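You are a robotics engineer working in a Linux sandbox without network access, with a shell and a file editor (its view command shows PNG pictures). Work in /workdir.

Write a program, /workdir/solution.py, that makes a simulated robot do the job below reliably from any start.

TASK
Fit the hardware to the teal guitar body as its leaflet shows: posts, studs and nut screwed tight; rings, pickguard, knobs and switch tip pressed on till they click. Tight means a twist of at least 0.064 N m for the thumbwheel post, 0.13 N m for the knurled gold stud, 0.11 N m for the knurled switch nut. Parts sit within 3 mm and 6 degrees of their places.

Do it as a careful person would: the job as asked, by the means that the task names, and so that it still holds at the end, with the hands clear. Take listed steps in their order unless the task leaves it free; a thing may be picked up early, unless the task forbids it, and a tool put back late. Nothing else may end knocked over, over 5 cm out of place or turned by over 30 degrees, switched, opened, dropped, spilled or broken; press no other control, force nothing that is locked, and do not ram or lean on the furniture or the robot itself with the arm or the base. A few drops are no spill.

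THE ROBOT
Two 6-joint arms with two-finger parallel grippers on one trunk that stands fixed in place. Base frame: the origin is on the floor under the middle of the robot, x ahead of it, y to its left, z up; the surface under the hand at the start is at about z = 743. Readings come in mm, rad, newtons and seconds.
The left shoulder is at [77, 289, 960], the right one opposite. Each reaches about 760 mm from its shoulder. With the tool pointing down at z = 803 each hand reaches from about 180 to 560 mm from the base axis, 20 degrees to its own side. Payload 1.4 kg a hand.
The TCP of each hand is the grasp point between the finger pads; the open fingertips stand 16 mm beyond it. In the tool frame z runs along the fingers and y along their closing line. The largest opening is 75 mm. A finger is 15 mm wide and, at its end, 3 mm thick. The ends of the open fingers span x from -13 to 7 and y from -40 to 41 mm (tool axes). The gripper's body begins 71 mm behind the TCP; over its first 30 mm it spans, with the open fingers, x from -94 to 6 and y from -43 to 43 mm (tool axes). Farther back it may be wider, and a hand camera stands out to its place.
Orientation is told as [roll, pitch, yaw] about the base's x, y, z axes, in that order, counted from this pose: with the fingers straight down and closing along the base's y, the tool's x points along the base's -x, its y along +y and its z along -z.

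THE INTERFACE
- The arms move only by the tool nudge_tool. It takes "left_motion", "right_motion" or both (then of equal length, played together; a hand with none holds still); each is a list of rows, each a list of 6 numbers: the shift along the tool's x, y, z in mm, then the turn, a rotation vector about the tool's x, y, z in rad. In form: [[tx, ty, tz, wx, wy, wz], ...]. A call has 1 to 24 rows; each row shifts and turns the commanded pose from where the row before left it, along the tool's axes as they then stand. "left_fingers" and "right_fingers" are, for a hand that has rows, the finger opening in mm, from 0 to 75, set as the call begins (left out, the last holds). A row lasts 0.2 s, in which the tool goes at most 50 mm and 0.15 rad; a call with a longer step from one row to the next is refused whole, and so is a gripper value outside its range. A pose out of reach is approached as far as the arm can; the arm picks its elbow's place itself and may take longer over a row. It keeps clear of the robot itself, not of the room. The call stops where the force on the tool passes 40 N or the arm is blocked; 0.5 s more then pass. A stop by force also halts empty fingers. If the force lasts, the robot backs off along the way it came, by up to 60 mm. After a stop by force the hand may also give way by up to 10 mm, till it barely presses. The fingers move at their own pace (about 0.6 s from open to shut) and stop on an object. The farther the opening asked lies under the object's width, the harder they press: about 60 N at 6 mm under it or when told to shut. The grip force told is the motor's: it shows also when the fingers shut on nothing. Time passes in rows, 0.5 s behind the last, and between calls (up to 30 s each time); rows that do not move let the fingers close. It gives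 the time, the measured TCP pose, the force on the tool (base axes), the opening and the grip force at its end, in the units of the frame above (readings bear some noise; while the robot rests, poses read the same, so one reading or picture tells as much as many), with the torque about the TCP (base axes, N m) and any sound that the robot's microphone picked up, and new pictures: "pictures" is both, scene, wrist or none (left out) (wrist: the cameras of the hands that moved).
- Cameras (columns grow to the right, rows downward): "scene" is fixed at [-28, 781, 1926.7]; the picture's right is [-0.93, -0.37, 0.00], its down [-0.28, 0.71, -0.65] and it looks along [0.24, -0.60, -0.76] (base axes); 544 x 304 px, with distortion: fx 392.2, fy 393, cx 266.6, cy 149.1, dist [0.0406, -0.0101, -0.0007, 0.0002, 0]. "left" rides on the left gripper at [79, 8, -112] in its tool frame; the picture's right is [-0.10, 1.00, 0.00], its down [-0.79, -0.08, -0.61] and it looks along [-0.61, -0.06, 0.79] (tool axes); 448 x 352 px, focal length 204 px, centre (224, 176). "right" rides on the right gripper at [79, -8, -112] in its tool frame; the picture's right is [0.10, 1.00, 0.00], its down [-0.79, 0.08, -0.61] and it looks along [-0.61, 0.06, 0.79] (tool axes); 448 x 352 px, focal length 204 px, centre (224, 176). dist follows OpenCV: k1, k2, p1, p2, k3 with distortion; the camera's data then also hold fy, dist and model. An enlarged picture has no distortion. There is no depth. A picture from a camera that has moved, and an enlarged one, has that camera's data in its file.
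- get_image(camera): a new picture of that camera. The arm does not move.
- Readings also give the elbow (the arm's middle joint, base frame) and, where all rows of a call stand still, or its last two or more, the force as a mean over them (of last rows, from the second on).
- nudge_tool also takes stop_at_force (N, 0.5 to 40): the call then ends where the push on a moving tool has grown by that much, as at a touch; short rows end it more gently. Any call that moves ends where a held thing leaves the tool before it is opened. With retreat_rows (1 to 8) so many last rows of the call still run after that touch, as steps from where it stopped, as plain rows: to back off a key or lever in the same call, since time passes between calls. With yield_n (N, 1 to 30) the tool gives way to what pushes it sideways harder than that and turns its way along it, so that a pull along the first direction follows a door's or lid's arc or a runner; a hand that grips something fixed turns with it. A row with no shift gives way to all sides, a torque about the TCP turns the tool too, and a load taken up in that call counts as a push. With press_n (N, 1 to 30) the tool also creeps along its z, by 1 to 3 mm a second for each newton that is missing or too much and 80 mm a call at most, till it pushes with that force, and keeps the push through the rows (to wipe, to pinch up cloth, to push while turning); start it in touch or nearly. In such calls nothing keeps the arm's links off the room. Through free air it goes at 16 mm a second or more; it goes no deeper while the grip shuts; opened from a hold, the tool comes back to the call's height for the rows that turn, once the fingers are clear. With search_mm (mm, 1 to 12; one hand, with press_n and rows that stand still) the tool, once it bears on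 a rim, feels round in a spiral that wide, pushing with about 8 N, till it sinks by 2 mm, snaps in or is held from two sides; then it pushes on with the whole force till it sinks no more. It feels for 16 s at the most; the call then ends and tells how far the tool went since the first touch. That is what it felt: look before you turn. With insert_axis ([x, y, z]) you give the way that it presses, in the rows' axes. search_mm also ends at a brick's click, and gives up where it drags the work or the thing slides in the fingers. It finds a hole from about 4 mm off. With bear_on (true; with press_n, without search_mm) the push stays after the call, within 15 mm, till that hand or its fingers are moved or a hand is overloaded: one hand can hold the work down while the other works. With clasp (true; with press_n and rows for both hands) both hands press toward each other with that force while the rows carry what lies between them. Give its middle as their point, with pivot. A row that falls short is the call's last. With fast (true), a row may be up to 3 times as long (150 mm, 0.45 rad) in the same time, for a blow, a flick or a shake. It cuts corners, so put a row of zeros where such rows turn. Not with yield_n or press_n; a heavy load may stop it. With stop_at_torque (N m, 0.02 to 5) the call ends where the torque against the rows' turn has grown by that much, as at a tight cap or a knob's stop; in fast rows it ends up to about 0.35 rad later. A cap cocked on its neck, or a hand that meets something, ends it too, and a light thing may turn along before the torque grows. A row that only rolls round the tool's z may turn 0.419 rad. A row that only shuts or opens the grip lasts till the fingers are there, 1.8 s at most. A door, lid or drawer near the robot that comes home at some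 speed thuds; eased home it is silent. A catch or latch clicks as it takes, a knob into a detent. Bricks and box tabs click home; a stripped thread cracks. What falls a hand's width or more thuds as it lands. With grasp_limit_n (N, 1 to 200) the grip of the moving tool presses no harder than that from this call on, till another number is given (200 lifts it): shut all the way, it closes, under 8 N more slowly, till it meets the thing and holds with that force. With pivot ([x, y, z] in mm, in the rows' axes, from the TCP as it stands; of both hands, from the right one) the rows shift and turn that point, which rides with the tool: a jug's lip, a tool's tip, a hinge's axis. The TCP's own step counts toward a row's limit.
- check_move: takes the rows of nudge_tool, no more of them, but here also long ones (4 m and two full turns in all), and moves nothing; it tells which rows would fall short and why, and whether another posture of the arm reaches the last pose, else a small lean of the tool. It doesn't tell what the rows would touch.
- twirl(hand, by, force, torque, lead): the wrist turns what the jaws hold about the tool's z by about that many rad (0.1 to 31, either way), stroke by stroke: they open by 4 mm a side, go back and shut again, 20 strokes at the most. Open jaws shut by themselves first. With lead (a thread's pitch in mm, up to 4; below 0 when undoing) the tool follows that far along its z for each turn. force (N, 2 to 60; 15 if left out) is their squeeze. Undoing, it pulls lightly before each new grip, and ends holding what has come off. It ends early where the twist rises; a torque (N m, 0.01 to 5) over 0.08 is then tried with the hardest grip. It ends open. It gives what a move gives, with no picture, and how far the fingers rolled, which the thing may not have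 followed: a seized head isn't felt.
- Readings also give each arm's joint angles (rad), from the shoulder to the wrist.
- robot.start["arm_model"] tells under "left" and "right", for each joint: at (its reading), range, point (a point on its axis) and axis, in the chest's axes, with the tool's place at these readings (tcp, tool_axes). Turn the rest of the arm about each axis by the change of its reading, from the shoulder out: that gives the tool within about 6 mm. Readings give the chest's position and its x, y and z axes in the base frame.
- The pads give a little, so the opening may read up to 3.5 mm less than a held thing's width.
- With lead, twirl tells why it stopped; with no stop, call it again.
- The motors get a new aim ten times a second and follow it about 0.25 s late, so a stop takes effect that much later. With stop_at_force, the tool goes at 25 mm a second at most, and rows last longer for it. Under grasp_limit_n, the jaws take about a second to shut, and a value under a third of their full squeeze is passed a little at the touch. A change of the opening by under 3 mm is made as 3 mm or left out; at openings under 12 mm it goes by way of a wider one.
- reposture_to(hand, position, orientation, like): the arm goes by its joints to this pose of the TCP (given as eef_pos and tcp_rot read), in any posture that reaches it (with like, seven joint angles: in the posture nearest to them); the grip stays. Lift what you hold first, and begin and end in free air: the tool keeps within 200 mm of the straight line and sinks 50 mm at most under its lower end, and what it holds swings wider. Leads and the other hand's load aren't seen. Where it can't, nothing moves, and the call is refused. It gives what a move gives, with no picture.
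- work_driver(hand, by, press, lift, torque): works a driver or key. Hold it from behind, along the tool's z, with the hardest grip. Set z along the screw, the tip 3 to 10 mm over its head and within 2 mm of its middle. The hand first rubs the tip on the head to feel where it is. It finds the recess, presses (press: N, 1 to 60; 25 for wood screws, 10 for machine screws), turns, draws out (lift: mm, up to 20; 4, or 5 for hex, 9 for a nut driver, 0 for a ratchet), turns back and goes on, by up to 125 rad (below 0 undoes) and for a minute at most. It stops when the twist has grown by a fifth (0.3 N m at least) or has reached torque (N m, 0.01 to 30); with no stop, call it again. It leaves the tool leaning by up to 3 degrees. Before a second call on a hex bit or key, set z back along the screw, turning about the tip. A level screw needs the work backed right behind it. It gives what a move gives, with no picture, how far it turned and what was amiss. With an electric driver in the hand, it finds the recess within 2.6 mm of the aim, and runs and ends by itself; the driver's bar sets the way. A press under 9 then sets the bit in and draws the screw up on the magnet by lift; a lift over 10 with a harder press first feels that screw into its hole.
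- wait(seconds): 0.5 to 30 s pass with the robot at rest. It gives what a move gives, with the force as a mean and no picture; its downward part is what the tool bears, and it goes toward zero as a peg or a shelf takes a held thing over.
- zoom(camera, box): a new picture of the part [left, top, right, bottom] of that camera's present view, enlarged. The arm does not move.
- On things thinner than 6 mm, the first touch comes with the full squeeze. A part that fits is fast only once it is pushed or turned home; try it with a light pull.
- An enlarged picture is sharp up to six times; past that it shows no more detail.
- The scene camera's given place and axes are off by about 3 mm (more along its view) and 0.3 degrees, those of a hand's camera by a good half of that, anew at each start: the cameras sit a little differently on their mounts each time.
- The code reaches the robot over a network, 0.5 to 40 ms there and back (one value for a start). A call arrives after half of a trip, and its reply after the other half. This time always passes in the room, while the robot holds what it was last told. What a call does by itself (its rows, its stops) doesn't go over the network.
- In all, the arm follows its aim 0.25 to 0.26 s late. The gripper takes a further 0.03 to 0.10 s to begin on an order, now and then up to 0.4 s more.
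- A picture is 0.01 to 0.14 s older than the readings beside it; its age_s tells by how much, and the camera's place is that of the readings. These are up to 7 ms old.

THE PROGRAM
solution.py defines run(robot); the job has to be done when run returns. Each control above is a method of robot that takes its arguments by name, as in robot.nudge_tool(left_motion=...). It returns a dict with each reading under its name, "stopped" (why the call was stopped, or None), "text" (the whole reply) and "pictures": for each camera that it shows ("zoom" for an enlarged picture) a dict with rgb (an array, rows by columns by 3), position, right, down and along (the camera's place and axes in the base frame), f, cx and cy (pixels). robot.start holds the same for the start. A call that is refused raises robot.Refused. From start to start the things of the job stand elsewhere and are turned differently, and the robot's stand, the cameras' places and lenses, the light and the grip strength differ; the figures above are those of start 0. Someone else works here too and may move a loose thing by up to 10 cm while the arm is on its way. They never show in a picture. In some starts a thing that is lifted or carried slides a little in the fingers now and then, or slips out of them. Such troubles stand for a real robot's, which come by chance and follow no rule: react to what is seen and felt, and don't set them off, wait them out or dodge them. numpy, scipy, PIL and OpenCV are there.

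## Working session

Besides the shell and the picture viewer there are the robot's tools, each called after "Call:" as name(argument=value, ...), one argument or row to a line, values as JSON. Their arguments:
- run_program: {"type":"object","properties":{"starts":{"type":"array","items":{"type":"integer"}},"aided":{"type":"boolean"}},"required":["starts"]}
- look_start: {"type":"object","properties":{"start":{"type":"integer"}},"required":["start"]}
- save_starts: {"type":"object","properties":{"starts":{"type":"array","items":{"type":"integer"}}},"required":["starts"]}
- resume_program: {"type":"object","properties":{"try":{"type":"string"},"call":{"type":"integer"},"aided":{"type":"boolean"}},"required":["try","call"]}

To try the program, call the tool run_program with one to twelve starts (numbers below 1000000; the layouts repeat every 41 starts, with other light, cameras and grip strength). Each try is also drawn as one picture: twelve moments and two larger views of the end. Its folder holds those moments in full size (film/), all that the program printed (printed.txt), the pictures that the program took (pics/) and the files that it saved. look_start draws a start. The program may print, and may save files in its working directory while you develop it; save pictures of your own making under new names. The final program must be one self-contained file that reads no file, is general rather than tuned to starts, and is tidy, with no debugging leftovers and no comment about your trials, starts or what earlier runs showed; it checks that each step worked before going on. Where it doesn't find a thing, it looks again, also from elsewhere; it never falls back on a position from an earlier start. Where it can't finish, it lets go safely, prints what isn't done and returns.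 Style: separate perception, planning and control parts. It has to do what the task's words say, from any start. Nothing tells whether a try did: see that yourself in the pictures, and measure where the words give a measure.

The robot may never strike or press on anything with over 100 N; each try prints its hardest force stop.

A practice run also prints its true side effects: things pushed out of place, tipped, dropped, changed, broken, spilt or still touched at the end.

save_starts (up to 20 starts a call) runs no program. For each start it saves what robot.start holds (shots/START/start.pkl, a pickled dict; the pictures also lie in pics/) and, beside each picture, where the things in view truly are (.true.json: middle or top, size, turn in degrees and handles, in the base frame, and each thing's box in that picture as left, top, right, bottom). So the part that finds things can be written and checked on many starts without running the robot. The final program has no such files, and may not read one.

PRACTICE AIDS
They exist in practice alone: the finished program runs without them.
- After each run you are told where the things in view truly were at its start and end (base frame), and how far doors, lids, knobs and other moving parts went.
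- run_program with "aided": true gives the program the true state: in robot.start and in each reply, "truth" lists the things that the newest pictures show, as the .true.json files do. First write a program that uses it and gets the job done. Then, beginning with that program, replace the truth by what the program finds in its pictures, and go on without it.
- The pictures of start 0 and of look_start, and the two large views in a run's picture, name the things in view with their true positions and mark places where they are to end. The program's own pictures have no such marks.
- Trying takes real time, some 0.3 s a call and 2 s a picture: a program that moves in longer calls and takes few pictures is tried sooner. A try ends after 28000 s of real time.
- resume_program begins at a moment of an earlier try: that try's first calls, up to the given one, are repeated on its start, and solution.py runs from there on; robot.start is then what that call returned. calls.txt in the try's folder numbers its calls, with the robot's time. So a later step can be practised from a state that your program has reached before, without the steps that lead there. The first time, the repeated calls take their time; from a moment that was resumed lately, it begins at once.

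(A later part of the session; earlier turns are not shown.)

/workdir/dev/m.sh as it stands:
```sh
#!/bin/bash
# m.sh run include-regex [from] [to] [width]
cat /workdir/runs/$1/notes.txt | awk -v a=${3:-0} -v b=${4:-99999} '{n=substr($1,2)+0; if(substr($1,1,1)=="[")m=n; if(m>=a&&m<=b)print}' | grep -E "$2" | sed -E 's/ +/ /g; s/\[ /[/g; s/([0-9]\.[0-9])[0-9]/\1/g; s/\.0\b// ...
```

```bash
cd /workdir && cat src/60_arm.py
```

```text
# =====================================================================================================
# CONTROL 1: one arm with soft, sticky joints, and its camera
# =====================================================================================================

LAG = np.array([(-4.3, -10, -10, -7, -7.5, -7.5),        # rad by which a motor trails its aim, either way
                (4.3, 7.5, 7, 7, 7.5, 7.5)]) * 1e-3
PLAY = np.array([2.7, 1.2, 0.8, 1.0, 1.4, 0.5]) * 1e-3   # rad by which a link trails its motor
SCATTER = np.array([1.8, 4, 5, 4, 2.5, 2.5]) * 1e-3      # rad by which a joint that moves misses its mark
SHOULDER, ELBOW = np.eye(6)[1:3]
ROW_LIMITS = np.array([49, 0.148])                       # mm and rad
VIEW = np.array([448, 352])


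class Stopped(Trouble):
    """The robot ended a motion early."""


def fewest_joints(jacobian, error):
    """Turns that undo an error with as few joints as will do, since each that moves adds its own scatter."""
    options = []
    for used in (np.arange(1, 64)[:, None] >> np.arange(6)) & 1:
        part = jacobian * used
        step = np.linalg.solve(part.T @ part + 20 * np.eye(6), part.T @ error)
        options.append((16 * length(part @ step - error) ** 2 + length(part * SCATTER) ** 2, step))
    return min(options, key=lambda option: option[0])[1]


class Arm:
    def __init__(self, robot, side):
        self.robot, self.side, self.sign = robot, side, 1 if side == "left" else -1
        self.base = np.array([60.0, 300.0 * self.sign, 959.9])
        self.mount, self.f = camera_mount(self.sign), robot.start["pictures"][side]["f"]
        self.errors = np.zeros(12)
        self.motors, self.slack = None, np.zeros(6)
        self.trim = np.zeros((2, 6))    # by which the motors are found to trail more than usual
        self.sounds = []
        self.held, self.grip, self.width = None, None, 0.0    # the part in the fingers, its pose and width there
        self.absorb(robot.start)
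        self.aim, self.adrift = self.motors.copy(), True
        self.usual_offset = self.offset_of(robot.start["pictures"][side])

    # ---- readings

    def absorb(self, reply):
        def read(name):
            return np.array(reply[f"{self.side}_{name}"], float)

        q, sign = read("joint angles"), self.sign
        motors = np.array([-sign * q[0], q[1], q[3], q[4], sign * (q[5] - np.pi / 2), sign * q[6]])
        roll, pitch, yaw = read("tcp_rot")
        by_pose = backward(self.base, shift(read("eef_pos")) @ turn(Z * yaw) @ turn(Y * pitch) @ turn(X * roll) @ DOWN)
        if np.abs(by_pose - motors).max() < 0.008:
            motors = (motors + by_pose) / 2
        if self.motors is not None:
            self.slack = np.clip(self.slack - (motors - self.motors), -PLAY, PLAY)
        self.motors, self.opening, self.moment = motors, float(read("opening")), read("moment")
        self.force = read("mean force" if f"{self.side}_mean force" in reply else "contact_force")
        self.sounds += [str(value) for name, value in reply.items() if "sound" in name or "heard" in name]
        return reply

    @property
    def links(self):
        return self.motors + self.slack

    @property
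    def angles(self):
        return self.links + self.errors[:6] + self.errors[6:12] * (self.links - USUAL_ANGLES)

    @property
    def tool(self):
        return forward(self.base, self.angles)

    @property
    def clicked(self):
        return any("snap" in sound or "click" in sound for sound in self.sounds)

    @property
    def empty(self):
        return self.opening < 0.6 * self.width - 1.6

    def as_read(self, angles):
        return USUAL_ANGLES + (angles - self.errors[:6] - USUAL_ANGLES) / (1 + self.errors[6:12])

    # ---- pictures

    def finder(self, tool=None):
        """A blank picture with the whole view's geometry."""
        return Picture(np.zeros((*VIEW[::-1], 0)), self.f, VIEW / 2, (self.tool if tool is None else tool) @ self.mount)

    def offset_of(self, shot):
        return shot["position"] - origin(forward(self.base, self.motors) @ camera_mount(self.sign))

    def shoot(self, middle, zoom):
        half = VIEW / zoom / 2
        middle = np.clip(middle, half, VIEW - half)
        if zoom > 1.05:
            return self.robot.zoom(camera=self.side, box=np.r_[middle - half, middle + half].tolist())["pictures"]["zoom"]
        return self.robot.get_image(camera=self.side)["pictures"][self.side]

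    def picture(self, middle=VIEW / 2, zoom=1.0):
        """Take a picture; if its camera's place shows that the arm has crept on since it was read, read it again."""
        shot = self.shoot(middle, zoom)
        if length(self.offset_of(shot) - self.usual_offset) > 0.9:
            say('  crept', self.offset_of(shot) - self.usual_offset)  #D
            self.absorb(self.robot.wait(seconds=0.5))
            shot = self.shoot(middle, zoom)
        self.usual_offset += (self.offset_of(shot) - self.usual_offset) / 4
        return Picture(shot["rgb"], shot["f"], (shot["cx"], shot["cy"]), self.tool @ self.mount,
                       hand_solids(self.tool, self.opening))

    def picture_of(self, points, margin):
        """The closest picture that shows the points with so many mm around them."""
        finder = self.finder()
        pixels = np.clip(finder.project(points), 0, VIEW)
        extent = np.ptp(pixels, axis=0) + 2 * margin * self.f / max(np.median(finder.depth(points)), 50)
        return self.picture((pixels.min(0) + pixels.max(0)) / 2, np.clip((VIEW / extent).min(), 1, 6))

    def panorama(self, zoom=4):
        """The half of the view that the hand leaves free, pieced together from enlarged pictures."""
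        tiles = [self.picture(VIEW * (column + 0.5, row + 0.5) / zoom, zoom * 0.99)
                 for row in range((zoom + 1) // 2) for column in range(zoom)]
        return pieced_together(self.picture(), tiles)

    # ---- motion

    def synchronise(self):
        """Give the robot an absolute aim, since rows only ever move it by differences."""
        pose = forward(self.base, self.aim)
        orientation = Rotation.from_matrix((pose @ DOWN)[:3, :3]).as_euler("xyz").tolist()
        try:
            reply = self.robot.reposture_to(hand=self.side, position=origin(pose).tolist(), orientation=orientation)
        except self.robot.Refused:
            return
        self.adrift = bool(self.absorb(reply)["stopped"])

    def rows(self, aims):
        poses = forward(self.base, np.vstack([self.aim, aims]))
        steps = np.linalg.inv(poses[:-1]) @ poses[1:]
        return np.c_[steps[:, :3, 3], Rotation.from_matrix(steps[:, :3, :3]).as_rotvec()]

    def play(self, aims, opening=None, **options):
        """Send aims for the motors, a fifth of a second each."""
        aims = np.clip(aims, RANGES[:, 0] + 0.004, RANGES[:, 1] - 0.004)
        longest = ROW_LIMITS * (3 if options.get("fast") else 1)
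        while (sizes := np.linalg.norm(self.rows(aims).reshape(-1, 2, 3), axis=2) / longest).max() > 1:
            aims = np.vstack([np.linspace(a, b, int(size) + 2)[1:] for a, b, size in zip([self.aim, *aims], aims, sizes.max(1))])
        if opening is not None:
            options[f"{self.side}_fingers"] = float(np.clip(opening, 0, 75))
        for part in np.array_split(aims, -(-len(aims) // 24)):
            try:
                reply = self.absorb(self.robot.nudge_tool(**{f"{self.side}_motion": self.rows(part).tolist()}, **options))
            except self.robot.Refused as refusal:
                raise Trouble(f"the {self.side} arm refuses: {refusal}") from refusal
            self.aim = part[-1]
            failure = reply["stopped"] or next((name for name in reply if "out of reach" in name), None)
            if failure:
                self.aim, self.adrift = self.motors.copy(), True
                if not reply["stopped"]:
                    self.synchronise()
                raise Stopped(f"the {self.side} arm: {failure}")

    def lead_at(self, angles):
        """How far below or above the links the aims must lie to move them; the shoulder's share grows with its load."""
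        out = length((origin(joint_frames(self.base, angles)[4]) - self.base)[:2])
        return LAG * (1 + SHOULDER * np.interp(out, (280, 420, 490), (0, 0.6, 1.1))) + np.outer([-1, 1], PLAY) + self.trim

    def learn(self, ways, wanted):
        """Take note of how far the joints that were led down (-1) or up (1) fell short."""
        short = np.clip(wanted - self.links, LAG[0], LAG[1])
        self.trim = np.clip(self.trim + 0.25 * short * (ways == [[-1], [1]]), 0.8 * LAG[0], -0.8 * LAG[0])

    def follow(self, path, opening=None, rest=1, free=True, fingers_first=False, **options):
        """Move through true joint angles, with aims that lead by as much as friction and play take up."""
        path = self.as_read(np.asarray(path))
        limits, lead, aims = self.lead_at(path[-1]), self.aim - self.links, []
        for angles, step in zip(path, np.diff(np.vstack([self.links, path]), axis=0)):
            lead = np.clip(np.clip(lead, *limits) + step * np.ptp(limits, axis=0) / 0.001, *limits)
            aims.append(angles + lead)
        self.play([self.aim] * fingers_first + aims + aims[-1:] * rest, opening, **options)
        if free and rest:
            self.learn(np.select(lead == limits, (-1, 1), 0), path[-1])

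    def step(self, turns, free=True, rows=1, **options):
        """Turn some joints a little, while the aims of the others rest in the middle of their friction."""
        limits, wanted, before = self.lead_at(self.motors), self.links + turns, self.motors
        aim = wanted + np.select([turns < 0, turns > 0], limits, limits.mean(0) - self.slack)
        self.play(np.linspace(aim - turns, aim, rows + 1)[1:], **options)
        if free:
            self.learn(np.sign(turns), wanted + np.sign(turns) * SCATTER * (np.abs(self.motors - before) < 0.0008))

    def relax(self, rows=1, **options):
        """Bring all aims to where the joints neither push nor move, and would sooner sink than rise."""
        neutral = self.motors + self.lead_at(self.motors).mean(0) + 0.002 * (SHOULDER + ELBOW)
        self.play(np.linspace(self.aim, neutral, rows + 1)[1:], **options)

    def miss(self, pose, point):
        """The shift of a point on the tool, and the turn, that are still lacking to a pose."""
        return np.r_[apply(pose, point) - apply(self.tool, point), rotvec(pose @ inverse(self.tool))]

    def settle(self, pose, point, weights, tries):
        """Close in on a pose till the weighted miss is under 1; tell how large it is in the end."""
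        trim = self.trim
        for _ in range(tries):
            error = weights @ self.miss(pose, point)
            say('   settle', _, self.miss(pose, point) * [1, 1, 1, 57, 57, 57], length(error))  #D
            if length(error) < 1:
                break
            self.step(fewest_joints(weights @ jacobian_at(self.base, self.angles, apply(self.tool, point)), error))
        error = weights @ self.miss(pose, point)
        if error[2] < -1.5:    # held up by something, which tells nothing of the friction
            self.trim = trim
        return length(error)

    def through(self, poses):
        """The angles for a row of poses, of which all but the last may be left out if they are out of reach."""
        path = backward(self.base, np.array(poses))
        reached = leeway(self.as_read(path)) > -0.02
        if not reached[-1] or reached.mean() < 0.7:
            raise Trouble(f"a pose is out of the {self.side} arm's reach")
        return path[reached]

    def line(self, start, end, speed):
        """Angles along a straight line that is eased in and out; speed is in mm a row."""
        span = max(length(origin(end) - origin(start)), 150 * length(rotvec(end @ inverse(start))))
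        return self.through([blend(start, end, share) for share in eased(span / speed)])

    def glide(self, pose, speed=12.0, **options):
        self.follow(self.line(self.tool, pose, speed), **options)

    def push(self, pose, point, force):
        """Aim so far beyond a pose that the joints' springs press a point of the tool down with a force (N)."""
        angles = self.through([pose])[0]
        beyond = give(self.base, angles, apply(pose, point), force)
        aim = self.as_read(angles) + beyond + np.clip(beyond, *self.lead_at(angles))
        self.play(np.vstack([np.linspace(self.aim, aim, 7)[1:], aim, aim]))
```

```bash
cd /workdir && cat dev/d152.py; echo ------; cat dev/d151.py; echo ------; cat dev/d150.py; echo -----; cat dev/build.py; echo ----; cat dev/ed.py; echo; ls dev | grep -v -E '^[de][0-9]+\.py'; ls runs/048_start250; cat runs/048_start250/notes.txt | cut -c1-200 | head -60
```

```text
import sys; sys.path.insert(0,'/workdir/dev')
from spy import *
for s,n in ((168,139),(250,160),(209,137)):
    F=restore(None,f'047_start{s}',n);b=F.bench;arm=F.robot.arms[0]
    far=max((p for p in b.parts if p.kind is VOLUME_KNOB),key=lambda p:p.middle[0])
    best_nip(b,arm,far)
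    t=next(p for p in b.parts if p.kind is TAILPIECE);t.pose=b.body@STEPS[2][1];b.set_seat(t,STEPS[2][1])
    t0=time.time();g=best_nip(b,arm,far);print(time.time()-t0)
    # dry run with an ideal arm
    def play(aims,opening=None,**k):
        arm.aim=np.array(aims[-1]);arm.motors=arm.aim.copy()
    arm.play=play;arm.picture_of=lambda *a:None
    arm.aim=arm.as_read(backward(arm.base,shift(Z*41)@far.pose@g));arm.motors=arm.aim.copy()
    h=Hand(F.robot,arm,far);h.sight=lambda r:None
    print(h.tow(g,25),far.middle)
------
import sys; sys.path.insert(0,'/workdir/dev')
from spy import *
np.set_printoptions(precision=0,suppress=True,linewidth=200)
base=np.array([60,300,959.9])
for s,a,b in ((209,139,160),(209,186,200),(250,146,158)):
    C=load(f'runs/047_start{s}/calls.pkl');cmd=None;prev=None;print('##',s)
    for n,name,kw,dt,r in C:
        if name=='reposture_to' and kw['hand']=='left':
            cmd=shift(kw['position']);cmd[:3,:3]=Rotation.from_euler('xyz',kw['orientation']).as_matrix();cmd=cmd@DOWN
        elif name=='nudge_tool' and 'left_motion' in kw:
            for row in kw['left_motion']:
                T=turn(row[3:]);T[:3,3]=row[:3];cmd=cmd@T
        elif name!='wait': continue
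        q=np.array(r['left_joint angles']);m=np.array([-q[0],q[1],q[3],q[4],q[5]-np.pi/2,q[6]])
        if a<=n<=b:
            aim=backward(base,cmd);print(n,name[:5],len(kw.get('left_motion',[])),'t %.1f'%r['t'],'aim',aim[:4]*1e3,'mot',m[:4]*1e3,'lead',(aim-m)[:4]*1e3,'z',r['left_eef_pos'][2],'F',np.array(r['left_contact_force']))
------
import sys; sys.path.insert(0,'/workdir/dev')
from spy import *
F=restore(None,'040_start45',128);b=F.bench;arm=F.robot.arms[0]
print(arm.side, b.table)
for p in b.parts: p.__dict__.setdefault('snags',[]);p.__dict__.setdefault('misses',[])
far=max((p for p in b.parts if p.kind is VOLUME_KNOB),key=lambda p:p.middle[0]);print(far.middle)
u=unit(np.r_[(far.middle-arm.base)[:2],0])
far.pose=resting(VOLUME_KNOB,np.array([300,450,b.table]))
for kind in (VOLUME_KNOB,NUT):
    part=next(p for p in b.parts if p.kind is kind);old=part.pose
    print(kind.name,kind.shape.corners[:,2].min(),kind.shape.corners[:,2].max())
    for r in (682,692,702,712,718,722,726,730,735):
        part.pose=resting(kind,np.r_[(arm.base+u*r)[:2],b.table])
        print('  taking %.1f'%Station(kind,part.pose,[arm],b,b.relief(part)).costs.min(),end=' ')
        best_nip(b,arm,part)
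    part.pose=old
-----
import glob,re,sys
out=[]
for f in sorted(glob.glob('/workdir/src/*.py')):
    out.append(''.join(l for l in open(f) if not l.rstrip().endswith('#D')).strip('\n'))
s='\n\n\n'.join(out)+'\n'
open(sys.argv[1] if len(sys.argv)>1 else '/workdir/solution.py','w').write(s)
compile(s,'s','exec')
names=set(re.findall(r'^\s*(?:def|class) (\w+)',s,re.M))|set(n for l in re.findall(r'^([A-Z_, ]+) =',s,re.M) for n in re.findall(r'\w+',l))
print(len(s.splitlines()),'lines; unused:',[n for n in names if len(re.findall(r'\b'+n+r'\b',s))<2], 'long:',sum(len(l)>130 for l in s.splitlines()), 'say' in re.findall(r'\b(say|keep)\(',s))
----
import glob
def sub(f,*pairs):
    p=glob.glob(f'/workdir/src/{f}*')[0] if '/' not in f else f;s=open(p).read()
    for a,b in zip(pairs[::2],pairs[1::2]):
        if isinstance(a,tuple):
            i=s.index(a[0]);j=s.index(a[1],i+1) if a[1] else len(s);s=s[:i]+b+s[j:]
        else:
            assert s.count(a)==1,(s.count(a),a);s=s.replace(a,b)
    open(p,'w').write(s)

C7.pkl
D10.pkl
D9.pkl
Fa.pkl
Fb.pkl
G7.pkl
G8.pkl
__pycache__
a0.py
b.sh
ba.py
base.py
build.py
c.py
calib.py
dims.py
e.py
ed.py
feet.py
finals.py
full.txt
head.txt
lib.py
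m.sh
n.sh
p.sh
pick.py
plot.py
raw.py
selfcol.pkl
show.py
slides.py
spy.py
stats.py
steps.py
tr.py
calls.pkl
calls.txt
film
film.png
notes.txt
pics
pics.pkl
printed.txt
solution.py
state_139.pkl
state_177.pkl
[1 0s] mount 0.85 [-1.35 -1.81  1.08]
[2 0s] mount 0.77 [ 3.23 -1.48 -3.21]
[12 12s] right cal 0.93 [ 0.11  0.95 -0.3 ]
[15 18s] right cal 0.95 [-0.95  0.01 -0.64]
[18 23s] right cal 0.89 [-0.72  2.3   0.22]
[21 27s] right cal 0.91 [0.45 0.7  2.07]
[24 32s] right cal 0.87 [ 0.28  0.28 -0.9 ]
[27 36s] right cal 0.94 [ 0.12  0.7  -0.03]
[32 49s] left cal 0.94 [6.92 6.54 0.15]
[35 54s] left cal 0.92 [-1.76 -0.09 -0.15]
[38 60s] left cal 0.88 [ 1.4  -1.28 -1.54]
[41 64s] left cal 0.92 [-0.66  0.52  0.78]
[44 69s] left cal 0.87 [ 1.14 -0.8   1.07]
[47 74s] left cal 0.98 [-0.95  0.12 -3.42]
[139 119s]   assigned thumbwheel post 0.93 [481.56 156.5  754.05] 0.01
[139 119s]   assigned thumbwheel post 0.83 [605.77  98.4  753.64] 0.01
[139 119s]   assigned tailpiece 0.9 [562.63 183.6  745.09] 0.03
[139 119s]   assigned gold stud 0.95 [337.69 200.45 750.07] 0.01
[139 119s]   assigned gold stud 0.9 [398.86 360.7  751.27] 0.02
[139 119s]   assigned bridge 0.87 [324.11 284.56 743.59] 0.02
[139 119s]   assigned black humbucker 0.93 [ 286.35 -511.55  751.24] 0.02
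[139 119s]   assigned silver humbucker 0.87 [ 264.39 -399.91  747.09] 0.03
[139 119s]   assigned cream humbucker 0.87 [ 262.18 -605.56  753.79] 0.04
[139 119s]   assigned pickup ring 1.06 [ 420.46 -523.1   743.79] 0.03
[139 119s]   assigned pickup ring 1.04 [ 419.17 -436.97  744.02] 0.02
[139 119s]   assigned pickup ring 1.04 [ 380.24 -599.12  745.81] 0.03
[139 119s]   assigned pickguard 1.1 [ 535.95 -478.13  754.86] 0.02
[139 119s]   assigned black knob 0.93 [365.29 118.85 746.31] 0.01
[139 119s]   assigned black knob 0.76 [327.19 345.93 746.17] 0.01
[139 119s]   assigned amber knob 0.9 [756.54 111.89 744.79] 0.01
[139 119s]   assigned amber knob 0.86 [528.17 297.78 746.23] 0.01
[139 119s]   assigned switch plate 1.02 [ 635.14 -570.05  744.08] 0.02
[139 119s]   assigned switch nut 0.92 [222.55 259.14 742.32] 0.02
[139 119s]   assigned switch tip 0.88 [383.85 201.56 749.24] 0.01
[139 119s] rack 0.9 [ 0.33  1.9   1.41  0.1  -0.56  0.31]
[139 119s] CHECKPOINT surveyed 139
[139 119s] missing []
[139 119s] ===== 2 tailpiece
[139 119s] plan tailpiece n 1 total 1.74 pick 0.43 put 1.3 left w 17.2 tilt 0.27 0.26 side 0.03 0.0 lean 0.03 0.0 from [562.63 183.83 738.09] to 0 [418.08 -32.24 785.09] mins [0.43 9.68]
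[144 157s]   attitude [(0.0, 0.87, 123), (0.0, 0.86, 121), (1.7, 0.41, -20), (3.1, 0.71, 57)]
[144 157s]   part sup 0.86 hue 0.93 merit 0.86 moved [-1.71 -1.57 -1.15] lean 0.01 z 736.94
[144 157s] plan tailpiece n 1 total 1.59 pick 0.94 put 0.65 left w 17.2 tilt 0.17 0.17 side 0.0 0.0 lean 0.0 0.0 from [560.92 182.03 736.94] to 0 [418.08 -32.24 785.09] mins [0.34 8.86]
[145 159s]    settle 0 [ 0.28 -0.71 -1.78 -0.18  0.05 -0.04] 0.59
[146 159s]   part sup 0.88 hue 0.91 merit 0.88 moved [ 0.05 -0.31  0.46] lean 0.01 z 737.39
[146 159s]  take 18.5 [ 0.33 -1.01 -1.32] [-4.5  1.1 -0.5]
[147 161s]    settle 0 [ 2.77 -1.37  0.54 -0.28 -0.73  0.  ] 2.5
[148 161s]    settle 1 [-0.69  0.26  0.15  0.15  0.    0.04] 0.6
[149 161s]   part sup 0.84 hue 0.9 merit 0.84 moved [-0.75 -0.1   0.47] lean 0.0 z 737.86
[149 161s]  take 0 [-1.44  0.16  0.62] [-3.   0.6  1.1]
[150 162s]  closed 17.2 8.74 23.2 [-0.79  0.17  0.05]
[151 164s]  lifted 16 13.04 [ 1.8  0.7 -2.4]
[152 164s]   grip sup 0.81 change [ 0.12 -0.16 -0.08 -0.12  0.01 -0.1 ] y [ 1.24  0.12 11.01]
[155 169s]   grip sup 0.82 change [ 0.01  0.06  0.07  0.04  0.   -0.01] y [ 1.28  0.13 10.94]
[156 169s]   body sup 0.97 moved [-0.5   0.05 -1.18] [ 0.09 -0.04  0.07]
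[156 169s]  at [ 1.85  1.9  11.58  0.42 -0.4  -0.04] F [ 1.1 -0.7  0.9] open 17.2
[158 170s]   grip sup 0.82 change [-0.02  0.03  0.04  0.05 -0.06 -0.04] y [ 1.3  0.1 10.9]
[159 170s]   body sup 0.97 moved [ 0.35 -0.29  0.88] [ 0.02 -0.09 -0.  ]
[159 170s]  at [ 2.46  2.79  4.27  0.62 -0.59 -0.05] F [-1.2  2.4  0.2] open 17.2
[159 170s]    settle 0 [ 3.46 -3.15  1.43 -0.6  -0.6   0.04] 8.37
[160 171s]    settle 1 [ 0.07  0.07  1.46  0.1   0.13 -0.17] 1.37
```

```bash
cd /workdir; cat dev/b.sh; echo ----; cat dev/spy.py; echo ----; diff <(cat src_exp_tow/*.py) runs/048_start250/solution.py | grep '^>' | cut -c3- | grep -v '^$' | tail -120
```

```text
#!/bin/bash
# b.sh run from to : brief story
./m.sh $1 "TROUBLE|plan|drag|>>|closed|assigned|DROP|LIES" $2 $3 400 | grep -v "total inf" | sed -E 's/ [0-9]+s\]/]/; s/plan [a-z]+ ?[a-z]* n [0-9]+ total/plan/; s/ mins.*//; s/\[\(.*//; s/([0-9]{2,})\.[0-9]+/\1/g; s/ to [0-9]+ / to /' | awk '{k=$2; if(k==p&&(k=="plan"||k=="drag")){l=$0}else{if(l)print l;l=$0};p=k}END{print l}' | cut -c1-${4:-135}
----
"""dev wrapper: logs calls and pictures of the run into its folder"""
import lib
from lib import *
CAP=[3600,62]
class Spy:
    def __init__(s,robot):
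        s._r=robot;s.start=robot.start;s.Refused=robot.Refused;s.n=0;s.T={};s.t0=time.time();s.last=robot.start;s.t=0;s.truth=robot.start.get('truth')
        s.out=open('notes.txt','w');s.calls=open('calls.pkl','wb');s.pics=open('pics.pkl','wb');s.np=0;lib.SPY=s
    def say(s,*a): print('[%d %.0fs]'%(s.n,s.t),*[round(x,2) if isinstance(x,float) else x for x in a],file=s.out,flush=True)
    def __getattr__(s,name):
        def call(**kw):
            t=time.time();s.n+=1
            if s.n>CAP[0] or time.time()-s.t0>CAP[1]*60: raise SystemError('cap')
            try: r=getattr(s._r,name)(**kw)
            except s.Refused as e: s.say('REFUSED',name,e);raise
            dt=time.time()-t;e=s.T.setdefault(name,[0,0]);e[0]+=1;e[1]+=dt;s.last=r;s.t=r.get('t',s.t);s.truth=r.get('truth') or s.truth
            pickle.dump((s.n,name,kw,dt,{k:v for k,v in r.items() if k not in('pictures','text')}),s.calls)
            odd={k:v for k,v in r.items() if not k.startswith(('left_','right_','chest')) and k not in('t','text','pictures','truth','taken') and 'joints allow' not in k and 'f, cx' not in k and 'stops so far' not in k and v is not None}
            if odd and name!='check_move': s.say('   >>',name,odd)
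            return r
        return call
    def done(s):
        s.say('real %.0f cpu %.0f'%(time.time()-s.t0,time.process_time()),{k:(v[0],round(v[1])) for k,v in s.T.items()});s.calls.close();s.pics.close()
def load(f):
    o=[];f=open(f,'rb')
    while 1:
        try:o.append(pickle.load(f))
        except Exception: return o

class _P(pickle.Pickler):
    def persistent_id(s,o): return 'robot' if isinstance(o,Spy) else o.name if isinstance(o,Kind) else None
def checkpoint(R,tag):
    _P(open(f'state_{lib.SPY.n}.pkl','wb')).dump(R);say('CHECKPOINT',tag,lib.SPY.n)
def restore(spy,run,n):
    class U(pickle.Unpickler):
        def persistent_load(s,i): return spy if i=='robot' else KINDS[i]
    R=U(open(f'/workdir/runs/{run}/state_{n}.pkl','rb')).load()
    for p in R.bench.parts: [p.__dict__.setdefault(k,v) for k,v in dict(touched=False,lost_at=None).items()]
    if spy: spy.n=n
    return R
def truth(name): return [(t['centre'],t.get('tilt'),t.get('yaw'),t['foot_top_z']) for t in lib.SPY.truth or [] if name in t['name']]
----
import sys; sys.path.insert(0,'/workdir/dev')
from spy import *
import traceback
    robot=Spy(robot)
    try: work(robot)
    except Exception: say("".join(l for l in traceback.format_exc().splitlines(1) if not l.startswith("    ")))
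    finally: robot.done()
from steps import *
def work(robot):
    CAP[:]=360,13
    F=begin(robot);b=F.bench;steps(F,[2])
    part=max((p for p in b.parts if p.kind is VOLUME_KNOB),key=lambda p:p.middle[0])
    F.reluctance=lambda p,s:0 if p is part else 1e9
    drop_loop(F,[16],0);say('LIES',truth('amber'))
```

```bash
cd /workdir && cat runs/046_start250/printed.txt; grep -n "class Relief" -A32 src/40_bench.py; grep -n "^def cells" -B6 -A6 src/*.py; sed -n '/CHECKPOINT.* 177/,$p' runs/048_start250/notes.txt | cut -c1-180 | head -30
```

```text
Trying again: the right arm: stopped in row 13 (right hand): the held thing left the tool; the commanded pose is now the measured one.
Trying again: the amber knob does not get to its place.
Trying again: the amber knob does not get to its place.
Trying again: the hands have no way to move the amber knob.
Trying again: the hands have no way to move the amber knob.
Trying again: the hands have no way to move the amber knob.
Trying again: the hands have no way to move the amber knob.
Trying again: the hands have no way to move the amber knob.
Trying again: the hands have no way to move the amber knob.
Trying again: the hands have no way to move the amber knob.
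Trying again: the hands have no way to move the amber knob.
Stopping: a amber knob could not be fitted.
Not done: amber knob, switch plate, switch nut, switch tip
47:class Relief:
48-    """Heights on the grid."""
49-
50-    def __init__(self, heights, solids=()):
51-        heights = np.float32(heights).copy()
52-        for solid in solids:
53-            corners = np.stack(cells(solid.corners)[::-1], 1)
54-            low, high = corners.min(0), corners.max(0) + 1
55-            window = heights[low[1]:high[1], low[0]:high[0]]
56-            top = cv2.fillConvexPoly(np.zeros_like(window), cv2.convexHull(corners - low), solid.corners[:, 2].max())
57-            np.maximum(window, top, out=window)
58-        self.maps = {0: heights}
59-
60-    def widened(self, margin):
61-        if margin not in self.maps:
62-            self.maps[margin] = cv2.dilate(self.maps[0], disc(margin))
63-        return self.maps[margin]
64-
65-    def clearance(self, points, margin):
66-        """How high a set of points is over everything within a margin of them."""
67-        return (points[..., 2] - self.widened(margin)[cells(points)]).min(-1)
68-
69-
70-class Part:
71-    """One piece of hardware. It has no pose while it is not known where it is, and a seat once it is fitted."""
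72-
73-    def __init__(self, kind, pose=None):
74-        self.kind, self.pose, self.seat = kind, pose, None
75-        self.fast = False    # clicked on or in its thread: not to be pulled at
76-        self.touched = False
77-        self.lost_at = None
78-        self.misses = []     # the grasps that have failed on it as it lies
79-        self.snags = []      # the directions in which it would not slide
src/40_bench.py-7-BLOCK_HEIGHT, CLUTTER_HEIGHT, TALL = 13.5, 28.0, 600.0
src/40_bench.py-8-STAND_SLOPE = 2.0     # the leaflets' stands, behind the body and to its left, lean back
src/40_bench.py-9-MAT = oblong(470, 340, x=-38)
src/40_bench.py-10-TRUNK, TRUNK_TOP = (GRID[..., 0] < 166) & (np.abs(GRID[..., 1]) < 460), 860.0
src/40_bench.py-11-
src/40_bench.py-12-
src/40_bench.py:13:def cells(points):
src/40_bench.py-14-    index = np.clip(np.rint((points[..., :2] - GRID_CORNER) / CELL), 0, GRID_SIZE - 1).astype(np.int32)
src/40_bench.py-15-    return index[..., 0], index[..., 1]
src/40_bench.py-16-
src/40_bench.py-17-
src/40_bench.py-18-def disc(radius):
src/40_bench.py-19-    return cv2.getStructuringElement(cv2.MORPH_ELLIPSE, (2 * round(radius / CELL) + 1,) * 2)
[177 181s] CHECKPOINT done 2 177
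[177 181s] ===== 16 amber knob
[177 181s] nip 10.15 0.97 0.12 r 721.5 clear 7.29 [-0.24  1.52  0.45  0.22 -0.02  0.02]
[180 186s]   attitude [(0.0, 0.94, 65), (0.0, 0.94, 65), (1.6, 0.2, -31), (3.1, 0.83, 36)]
[180 186s]   part sup 0.94 hue 0.29 merit 0.67 moved [ 3.48 -5.72  1.05] lean 0.0 z 738.12
[180 186s] nip 15.24 0.97 0.32 r 726.36 clear 7.29 [-0.25  1.52  0.45  0.22 -0.02  0.02]
[181 188s]    stoop [ -2.23  -5.88 -29.26] [  1.48  11.83  -0.75 -11.88] [-1.45  0.23  0.5 ]
[182 189s]    stoop [ -2.52  -4.28 -15.5 ] [ -1.93  17.08 -13.88   3.14] [ 2.3 -0.4 -1. ]
[183 190s]    stoop [ -3.04  -4.16 -11.66] [ -2.06  34.07 -34.12  19.34] [ 1.3 -1.4  0.6]
[184 192s]    stoop [-1.2  -3.55 -4.46] [ -4.21  30.6  -29.69  13.95] [-5.1  1.3  1.4]
[185 193s]    stoop [-0.5  -1.18  1.58] [-3.64 14.   -7.73  4.06] [-4.1  1.6  1. ]
[186 193s]   part sup 0.9 hue 0.72 merit 0.86 moved [-0.38 -0.64 -0.25] lean 0.0 z 737.87
[186 193s]    stoop [ -0.88  -1.81 -15.15] [-3.64 14.   -7.73  4.06] [-4.1  1.6  1. ]
[187 195s]    stoop [ 0.84 -1.72 -5.69] [-4.41 10.83  0.97 -8.59] [0.8 0.9 0.7]
[188 196s]    stoop [ 1.06  0.23 -3.  ] [ -2.81   8.52  10.28 -19.36] [-3.4  1.9  0.6]
[189 197s]    stoop [ 0.21  0.49 -2.84] [ -2.38  15.63   3.04 -15.75] [-1.1  0.7  1.5]
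[190 199s]    stoop [-1.84  1.06 -2.79] [ -2.01  -2.85  39.12 -29.66] [-3.3  0.8  0.9]
[191 200s]    stoop [-0.25  0.7   1.91] [-2.67  7.39  6.42 -1.36] [0.3 0.  0.9]
[192 200s]  straddled [-7.48  1.31  9.1 ] 0.97 [0.3 0.  0.9]
[194 204s]  towed 17.9 [ 3.1 -0.3 -0.5] [-42.41  11.84   5.54]
[208 212s]   assigned amber knob 0.94 [773.72 104.52 745.55] 0.01
[208 212s] nip inf 0.7 -0.1 r 740.01 clear 17.39 [-0.25   nan   nan   nan -0.02  0.02]
[208 212s] drag amber knob 24.65 [-21.2   15.05   0.  ] tilt 1.08 side 0.63 [ 0.04  0.06 18.53]
[212 219s]   attitude [(0.0, 0.95, 69), (0.0, 0.95, 69), (1.5, 0.18, -33), (3.1, 0.89, 43)]
[212 219s]   part sup 0.95 hue 0.47 merit 0.77 moved [-1.46 -2.28  0.08] lean 0.0 z 737.91
[212 219s] nip inf 0.7 -0.1 r 739.21 clear 21.39 [-0.25   nan   nan   nan -0.02  0.02]
[212 219s] drag amber knob 16.75 [-21.15  15.12   0.  ] tilt 0.96 side -0.82 [-0.   -0.   15.57]
[217 228s]   attitude [(0.0, 0.89, 64), (0.0, 0.89, 64), (1.7, 0.31, -25), (3.1, 0.9, 42)]
[217 228s]   part sup 0.89 hue 0.86 merit 0.89 moved [ 1.   -0.54 -0.19] lean 0.0 z 737.71
[219 234s]  dragged [ 5.2 -1.4  1.8] [-24.51  11.88  -6.32]
```

```bash
cd /workdir && for s in 250 86 127 168 209 332; do echo "## $s"; sed -n '/===== 16/,$p' runs/048_start$s/notes.txt | grep -E "dragged|assigned amber|towed|LIES|TROUBLE|>>|drag amber" | awk '{k=$3; if(k==p&&k=="drag"){l=$0}else{if(l)print l;l=$0};p=k}END{print l}' | cut -c1-150 | head -14; done; cat dev/steps.py dev/lib.py; grep -n "^CELL\|^GRID" src/40_bench.py
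```

```text
## 250
[194 204s]  towed 17.9 [ 3.1 -0.3 -0.5] [-42.41  11.84   5.54]
[208 212s]   assigned amber knob 0.94 [773.72 104.52 745.55] 0.01
[212 219s] drag amber knob 16.75 [-21.15  15.12   0.  ] tilt 0.96 side -0.82 [-0.   -0.   15.57]
[219 234s]  dragged [ 5.2 -1.4  1.8] [-24.51  11.88  -6.32]
[233 243s]   assigned amber knob 0.94 [773.58 104.12 746.12] 0.01
[237 250s] drag amber knob 18.61 [-14.68  21.46   0.  ] tilt 0.96 side 0.82 [-0.   -0.   15.57]
[243 260s]  dragged [ 8.6 -2.9  0.4] [-16.99  15.07  -5.21]
[257 270s]   assigned amber knob 0.96 [774.9  103.64 744.77] 0.01
[261 276s] drag amber knob 27.08 [-23.65 -10.8    0.  ] tilt 1.08 side 0.63 [-0.   -0.   18.46]
[267 286s]    >> nudge_tool {'stopped': 'stopped in row 15 (left hand): the force on the tool passed its limit at 40 N (the readings are from after th
[267 286s] TROUBLE the left arm: stopped in row 15 (left hand): the force on the tool passed its limit at 40 N (the readings are from after the stop);
[289 312s]   assigned amber knob 0.85 [775.33 102.17 746.45] 0.01
[289 312s] drag amber knob inf [-14.7   21.44   0.  ] tilt 0.3 side -0.29 [ 0.04  0.03 15.56]
[289 312s] TROUBLE the hands have no way to move the amber knob [('get', 65), ('fetch', 175), ('draw_nearer', 187), ('draw_nearer', 192), ('plan_drag'
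## 86
[198 209s]  towed 17.9 [ 3.1 -0.3 -0.7] [-44.39  12.04   5.25]
[212 216s]   assigned amber knob 0.9 [762.86 106.19 743.74] 0.01
[229 240s]  towed 17.9 [ 3.3 -1.9 -1. ] [-45.02  12.4    2.8 ]
[243 248s]   assigned amber knob 0.87 [791.86  96.42 744.22] 0.01
[243 248s] drag amber knob inf [-14.67  21.47   0.  ] tilt 0.29 side -0.29 [ 0.08  0.01 15.6 ]
[243 248s] TROUBLE the hands have no way to move the amber knob [('get', 65), ('fetch', 175), ('draw_nearer', 187), ('draw_nearer', 192), ('plan_drag'
[261 269s]   assigned amber knob 0.86 [791.32  94.43 745.17] 0.01
[261 269s] drag amber knob inf [-14.61  21.51   0.  ] tilt 0.29 side -0.29 [ 0.06 -0.01 15.57]
[261 269s] TROUBLE the hands have no way to move the amber knob [('get', 65), ('fetch', 175), ('draw_nearer', 187), ('draw_nearer', 192), ('plan_drag'
[279 292s]   assigned amber knob 0.75 [790.25  94.99 746.17] 0.0
[279 292s] drag amber knob inf [-14.62  21.5    0.  ] tilt 0.3 side -0.29 [ 0.04  0.01 15.54]
[279 292s] TROUBLE the hands have no way to move the amber knob [('get', 65), ('fetch', 175), ('draw_nearer', 187), ('draw_nearer', 192), ('plan_drag'
[308 323s]   assigned amber knob 0.7 [792.03  96.93 741.27] 3.13
[308 323s] drag amber knob inf [-14.68  21.46   0.  ] tilt 2.85 side 0.29 [-0.06  0.05 -0.16]
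## 127
[202 206s]  towed 18.0 [ 2.5 -1.3 -0.9] [-42.65  10.62   6.38]
[216 214s]   assigned amber knob 0.94 [760.93 106.53 744.73] 0.01
[231 232s]  towed 18.0 [ 2.8 -1.2 -2. ] [-41.88  11.8    6.15]
[245 240s]   assigned amber knob 0.94 [762.23 105.73 745.33] 0.01
[261 261s]  towed 18.0 [ 3.7 -1.5 -2.4] [-41.97  12.2    5.89]
[275 269s]   assigned amber knob 0.93 [798.41  97.54 744.01] 0.01
[275 269s] drag amber knob inf [-14.75  21.41   0.  ] tilt 0.29 side -0.29 [ 0.06  0.03 15.59]
[275 269s] TROUBLE the hands have no way to move the amber knob [('get', 65), ('fetch', 175), ('draw_nearer', 187), ('draw_nearer', 192), ('plan_drag'
[293 291s]   assigned amber knob 0.86 [796.81  96.41 743.71] 0.0
[293 291s] drag amber knob inf [-14.71  21.44   0.  ] tilt 0.3 side -0.29 [ 0.03  0.02 15.54]
[293 291s] TROUBLE the hands have no way to move the amber knob [('get', 65), ('fetch', 175), ('draw_nearer', 187), ('draw_nearer', 192), ('plan_drag'
[311 312s]   assigned amber knob 0.78 [796.1   98.1  744.76] 0.01
[311 312s] drag amber knob inf [-14.75  21.41   0.  ] tilt 0.3 side -0.29 [ 0.01  0.04 15.55]
[311 312s] TROUBLE the hands have no way to move the amber knob [('get', 65), ('fetch', 175), ('draw_nearer', 187), ('draw_nearer', 192), ('plan_drag'
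## 168
[233 246s]  towed 18.0 [ 2.9 -0.2 -1.7] [-42.35  11.63   8.32]
[247 253s]   assigned amber knob 0.94 [763.36 106.16 744.55] 0.01
[262 273s]  towed 18.0 [ 5.2 -1.1 -2.6] [-42.36  11.65   6.37]
[276 281s]   assigned amber knob 0.94 [779.45 101.18 744.35] 0.01
[276 281s] drag amber knob inf [-14.71  21.44   0.  ] tilt 0.3 side -0.29 [ 0.03  0.03 15.55]
[276 281s] TROUBLE the hands have no way to move the amber knob [('get', 65), ('fetch', 175), ('draw_nearer', 187), ('draw_nearer', 192), ('plan_drag'
[294 302s]   assigned amber knob 0.87 [778.64 100.56 745.13] 0.01
[294 302s] drag amber knob inf [-14.68  21.46   0.  ] tilt 0.3 side -0.29 [ 0.03  0.03 15.56]
[294 302s] TROUBLE the hands have no way to move the amber knob [('get', 65), ('fetch', 175), ('draw_nearer', 187), ('draw_nearer', 192), ('plan_drag'
[312 323s]   assigned amber knob 0.78 [778.39 100.8  744.46] 0.01
[312 323s] drag amber knob inf [-14.69  21.45   0.  ] tilt 0.3 side -0.29 [ 0.03  0.03 15.56]
[312 323s] TROUBLE the hands have no way to move the amber knob [('get', 65), ('fetch', 175), ('draw_nearer', 187), ('draw_nearer', 192), ('plan_drag'
[341 354s]   assigned amber knob 0.71 [778.63  99.85 743.14] 3.14
[341 354s] drag amber knob inf [-14.66  21.47   0.  ] tilt 2.85 side 0.29 [-0.05  0.02 -0.12]
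## 209
[217 234s]  towed 18.1 [ 3.4 -0.6 -1.1] [-41.38  11.14   8.  ]
[231 242s]   assigned amber knob 0.91 [764.93 106.23 744.4 ] 0.01
[247 263s]  towed 18.1 [ 3.1 -1.4 -1.4] [-40.74  11.51   6.19]
[261 271s]   assigned amber knob 0.92 [766.2  104.78 743.63] 0.01
[264 278s] drag amber knob 15.6 [-23.68 -10.74   0.  ] tilt 0.96 side -0.82 [ 0.   -0.   15.57]
[270 288s]  dragged [ 4.3 -0.9  2.3] [-23.26  -5.92  -6.08]
[284 297s]   assigned amber knob 0.94 [770.11 102.9  744.8 ] 0.01
[287 304s] drag amber knob 16.47 [-14.61  21.51   0.  ] tilt 0.96 side -0.82 [ 0.    0.   15.57]
[293 313s]  dragged [ 5.2 -2.1  0.6] [-16.84  18.84  -5.74]
[307 322s]   assigned amber knob 0.93 [771.43 102.2  744.99] 0.01
[311 330s] drag amber knob 19.78 [-14.6   21.52   0.  ] tilt 0.96 side -0.82 [ 0.    0.   15.57]
[317 339s]  dragged [ 7.2 -2.2  0.2] [-17.62  18.93  -4.8 ]
[331 348s]   assigned amber knob 0.93 [770.81 103.11 744.54] 0.01
[334 355s] drag amber knob 20.3 [-25.92  -1.99   0.  ] tilt 0.96 side -0.82 [ 0.   -0.   15.57]
## 332
[196 202s]  towed 18.1 [ 3.4 -0.7 -0.9] [-43.38  12.16   5.61]
[210 210s]   assigned amber knob 0.94 [783.37 100.1  745.21] 0.0
[210 210s] drag amber knob inf [-14.71  21.44   0.  ] tilt 0.3 side -0.29 [ 0.02  0.03 15.54]
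[210 210s] TROUBLE the hands have no way to move the amber knob [('get', 65), ('fetch', 175), ('draw_nearer', 187), ('draw_nearer', 192), ('plan_drag'
[228 230s]   assigned amber knob 0.84 [784.19  98.83 743.51] 0.0
[228 230s] drag amber knob inf [-14.68  21.46   0.  ] tilt 0.3 side -0.3 [-0.02 -0.02 15.53]
[228 230s] TROUBLE the hands have no way to move the amber knob [('get', 65), ('fetch', 175), ('draw_nearer', 187), ('draw_nearer', 192), ('plan_drag'
[246 252s]   assigned amber knob 0.77 [782.86 100.08 745.06] 0.0
[246 252s] drag amber knob inf [-14.7   21.44   0.  ] tilt 0.3 side -0.3 [ 0.01  0.04 15.55]
[246 252s] TROUBLE the hands have no way to move the amber knob [('get', 65), ('fetch', 175), ('draw_nearer', 187), ('draw_nearer', 192), ('plan_drag'
[275 282s]   assigned amber knob 0.72 [785.32  99.09 742.05] 3.13
[275 282s] drag amber knob inf [-14.69  21.45   0.  ] tilt 2.85 side 0.29 [-0.06 -0.02 -0.14]
[275 282s] TROUBLE the hands have no way to move the amber knob [('get', 65), ('fetch', 175), ('draw_nearer', 187), ('draw_nearer', 192), ('plan_drag'
[316 329s]   assigned amber knob 0.64 [783.96 101.4  743.69] 3.13
from spy import *
def steps(F,I):
    for i in I:
        kind,seat=STEPS[i];say('=====',i,kind.name)
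        try: F.do_step(kind,seat)
        except Trouble as e: say('FAILED',e)
        except SystemError: raise
        except Exception:
            import traceback;say('CRASH',''.join(l for l in traceback.format_exc().splitlines(1) if not l.startswith('    ')));F.free_hands()
        checkpoint(F,'done %d'%i)
def begin(robot):
    F=Fitter(robot);F.surveyor.calibrate();F.surveyor.look_over();checkpoint(F,'surveyed');say('missing',[p.kind.name for p in F.bench.missing]);return F
ST=int(os.getcwd().split('start')[-1]) if 'start' in os.getcwd() else None
def twist_test(F,i,n=16):
    kind,seat=STEPS[i];part=next(p for p in F.bench.parts if p.seat is not None and np.allclose(p.seat,seat))
    sw=best_sweep(F.robot.arms,F.bench,part,seat);arm=sw.arm;h=Hand(F.robot,arm,part);W=np.diag([0.6, 0.6, 0.8, 20, 20, 15])
    F.robot.travel(arm,sw.pose(sw.first,30),sw.opening+10)
    for rise,loose in ((15,4),(1,1),(0,1)):
        h.look(seat,loose);arm.glide(sw.pose(sw.first,rise),6,opening=sw.opening);arm.settle(sw.pose(sw.first,rise),PAD,W,5)
    arm.play([arm.aim],0)
    def tr():
        arm.picture();return min(truth(kind.name.split()[-1]),key=lambda t:length(np.array(t[0])-part.middle))
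    say('TW0',tr(),arm.moment,arm.force)
    for yaw in sw.yaw-np.arange(1,n)*0.025:
        h.stroke(sw,yaw,yaw,rest=0,free=False)
        say('TW',(arm.aim-arm.motors)*1e3,np.degrees(sw.yaw),int(arm.moment[2]*1000),arm.force,tr(),arm.sounds)
    arm.grip=inverse(arm.tool)@part.pose;h.let_go();say('TWend',tr())
def with_drops(F,kinds,seed=0):
    """practice only: open the fingers once in the carry of each part"""
    rng=np.random.default_rng(ST+seed);done=set();old=Hand.bring
    def bring(s,seat):
        if s.part in done or not (kinds is None or s.kind in kinds): return old(s,seat)
        done.add(s.part);arm=s.arm;f=arm.follow
        def follow(path,*a,**k):
            del arm.follow
            n=int(len(path)*rng.uniform(.2,.9));f(path[:n+1],rest=0);say('DROP',s.kind.name,origin(arm.tool@arm.grip))
            arm.play([arm.aim],arm.width+6);arm.play([arm.aim],0);raise Stopped('test drop')
        arm.follow=follow
        return old(s,seat)
    Hand.bring=bring
def tip_test(F,n):
    kind,seat=STEPS[19];part=F.bench.parts[19];h=F.fetch(part,seat);seat=h.bring(seat);arm=h.arm;level=12
    V=[(3.5,3,0),(3.5,6,0),(1.5,3,0),(1.5,6,0),(1,4,.2),(2.5,4,.2)]
    for i in range(n):
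        arm.glide(h.over(seat,level+3.5),5);h.look(seat);h.aim(seat,level);h.lower(arm.tool[2,3]-h.over(seat,level-7)[2,3])
        z0=h.look(seat)[2,3];R,force,tw=v=V[(i+ST)%len(V)]
        if z0>8.3:
            shares=np.linspace(0,1,23)[1:];radii=R*np.interp(shares,(0,.8,1),(.2,1,.1));foot=origin(F.bench.body@seat)
            sp=[shift(apply(turn(Z*6*np.pi*s),X*r))@turn_about(foot,Z*tw*np.sin(4*np.pi*s)) for s,r in zip(shares,radii)]
            arm.follow(arm.through(sp@h.over(seat,z0-1))+give(arm.base,arm.angles,foot,force)*np.minimum(shares*5,1)[:,None],free=False)
            f=arm.force;arm.relax(3);say('TRIAL',v,z0,h.look(seat)[2,3],f,arm.clicked)
        else: say('TRIAL direct')
        if arm.clicked: break
        arm.relax(2);h.lift(16-h.offset(seat)[2,3])
    h.insert(seat) if not arm.clicked else 0;h.let_go()
def drop_loop(F,I,times=2,seed=0):
    """practice only: fetch a part, let it fall on the way, and fetch it again"""
    rng=np.random.default_rng(ST+seed);S=lib.SPY
    for i in I:
        kind,seat=STEPS[i];say('=====',i,kind.name);part=min((p for p in F.bench.parts if p.kind is kind and p.seat is None),key=lambda p:F.reluctance(p,seat))
        F.reluctance=lambda p,s:0 if p is part else 1e9;F.check_tailpiece=lambda:0
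        def get(p,seat):
            F.in_hand=p
            if p.pose is None: F.surveyor.look_for(p)
            return F.fetch(p,seat)
        try:
            for k in range(times+1):
                n=S.n;h=F.persist(get,kind,seat);arm=h.arm
                if k: say('REGAINED',kind.name,S.n-n)
                if k==times: F.free_hands();break
                f=arm.follow
                def follow(path,*a,**kw):
                    del arm.follow
                    f(path[:int(len(path)*rng.uniform(.15,.9))+1],rest=0);say('DROP',kind.name,origin(arm.tool@arm.grip))
                    arm.play([arm.aim],arm.width+6);arm.play([arm.aim],0);raise Stopped('test drop')
                arm.follow=follow
                with suppress(Trouble): h.bring(seat)
                arm.__dict__.pop('follow',None);F.recover();say('LIES',[(np.round(t[0]),t[1]) for t in truth(kind.name.split()[-1])])
        except Trouble as e: say('FAILED',e)
        except SystemError: raise
        except Exception:
            import traceback;say('CRASH',''.join(l for l in traceback.format_exc().splitlines(1) if not l.startswith('    ')));F.free_hands()
        del F.reluctance,F.check_tailpiece;checkpoint(F,'done %d'%i)
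import glob,sys,os
for _f in sorted(glob.glob(os.environ.get('SRC','/workdir/src')+'/*.py')):
    exec(compile(open(_f).read(),_f,'exec'),globals())
import pickle,time,json
np.set_printoptions(precision=2,suppress=True,linewidth=200)
cv2.setNumThreads(1)
def topic(p):
    c=np.eye(4);c[:3,:3]=Rotation.from_matrix(np.stack([p['right'],p['down'],p['along']],1)).as_matrix();c[:3,3]=p['position']
    return Picture(p['rgb'],p['f'],(p['cx'],p['cy']),c)
def draw(pic,items,screens=(),k=1,crop=None,flip=True):
    im=cv2.resize(pic.rgb[...,::-1],None,fx=k,fy=k,interpolation=cv2.INTER_CUBIC)
    U=[]
    for n,(sh,pose) in enumerate(items):
        P,T,S,*_=sh.outline_from(pose,pic.eye,[*screens,*pic.hand],pic.shows)
        if not len(P): continue
        a=pic.project(P-T*S[:,None]*.25)*k-.5;b=pic.project(P+T*S[:,None]*.25)*k-.5;U.append(a)
        for u,v in zip(a,b): cv2.line(im,tuple(map(int,u*16)),tuple(map(int,v*16)),[(0,0,255),(255,0,255),(255,0,0)][n%3],1,cv2.LINE_AA,4)
    if crop and U:
        c=(U[0].min(0)+U[0].max(0))/2;im=cv2.getRectSubPix(im,crop,(float(int(c[0])),float(int(c[1]))))
    return np.ascontiguousarray(im[::-1,::-1] if flip else im)
SPY=None
def say(*a):
    a=[round(float(x),2) if isinstance(x,(float,np.floating)) else x for x in a]
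    SPY.say(*a) if SPY else print(*a)
def pack(p): return (cv2.imencode('.jpg',p.rgb[...,::-1],[1,97,cv2.IMWRITE_JPEG_SAMPLING_FACTOR,0x111111])[1],p.f,p.centre,p.camera,[s.corners for s in p.hand])
def unpack(t): return Picture(np.ascontiguousarray(cv2.imdecode(t[0],1)[...,::-1]),*t[1:4],[Solid(c) for c in t[4]])
def keep(tag,p,**kw):
    if SPY: pickle.dump(dict(tag=tag,n=SPY.n,pic=pack(p),**kw),SPY.pics);SPY.pics.flush()
KINDS={k.name:k for k,_ in STEPS}
def six(T): return np.r_[origin(T),np.degrees(rotvec(T))]
job_run=run;del run
5:CELL, GRID_CORNER, GRID_SIZE = 2.0, np.array([-60.0, -860.0]), np.array([500, 880])
6:GRID = GRID_CORNER + CELL * np.dstack(np.meshgrid(*map(np.arange, GRID_SIZE), indexing="ij"))
```

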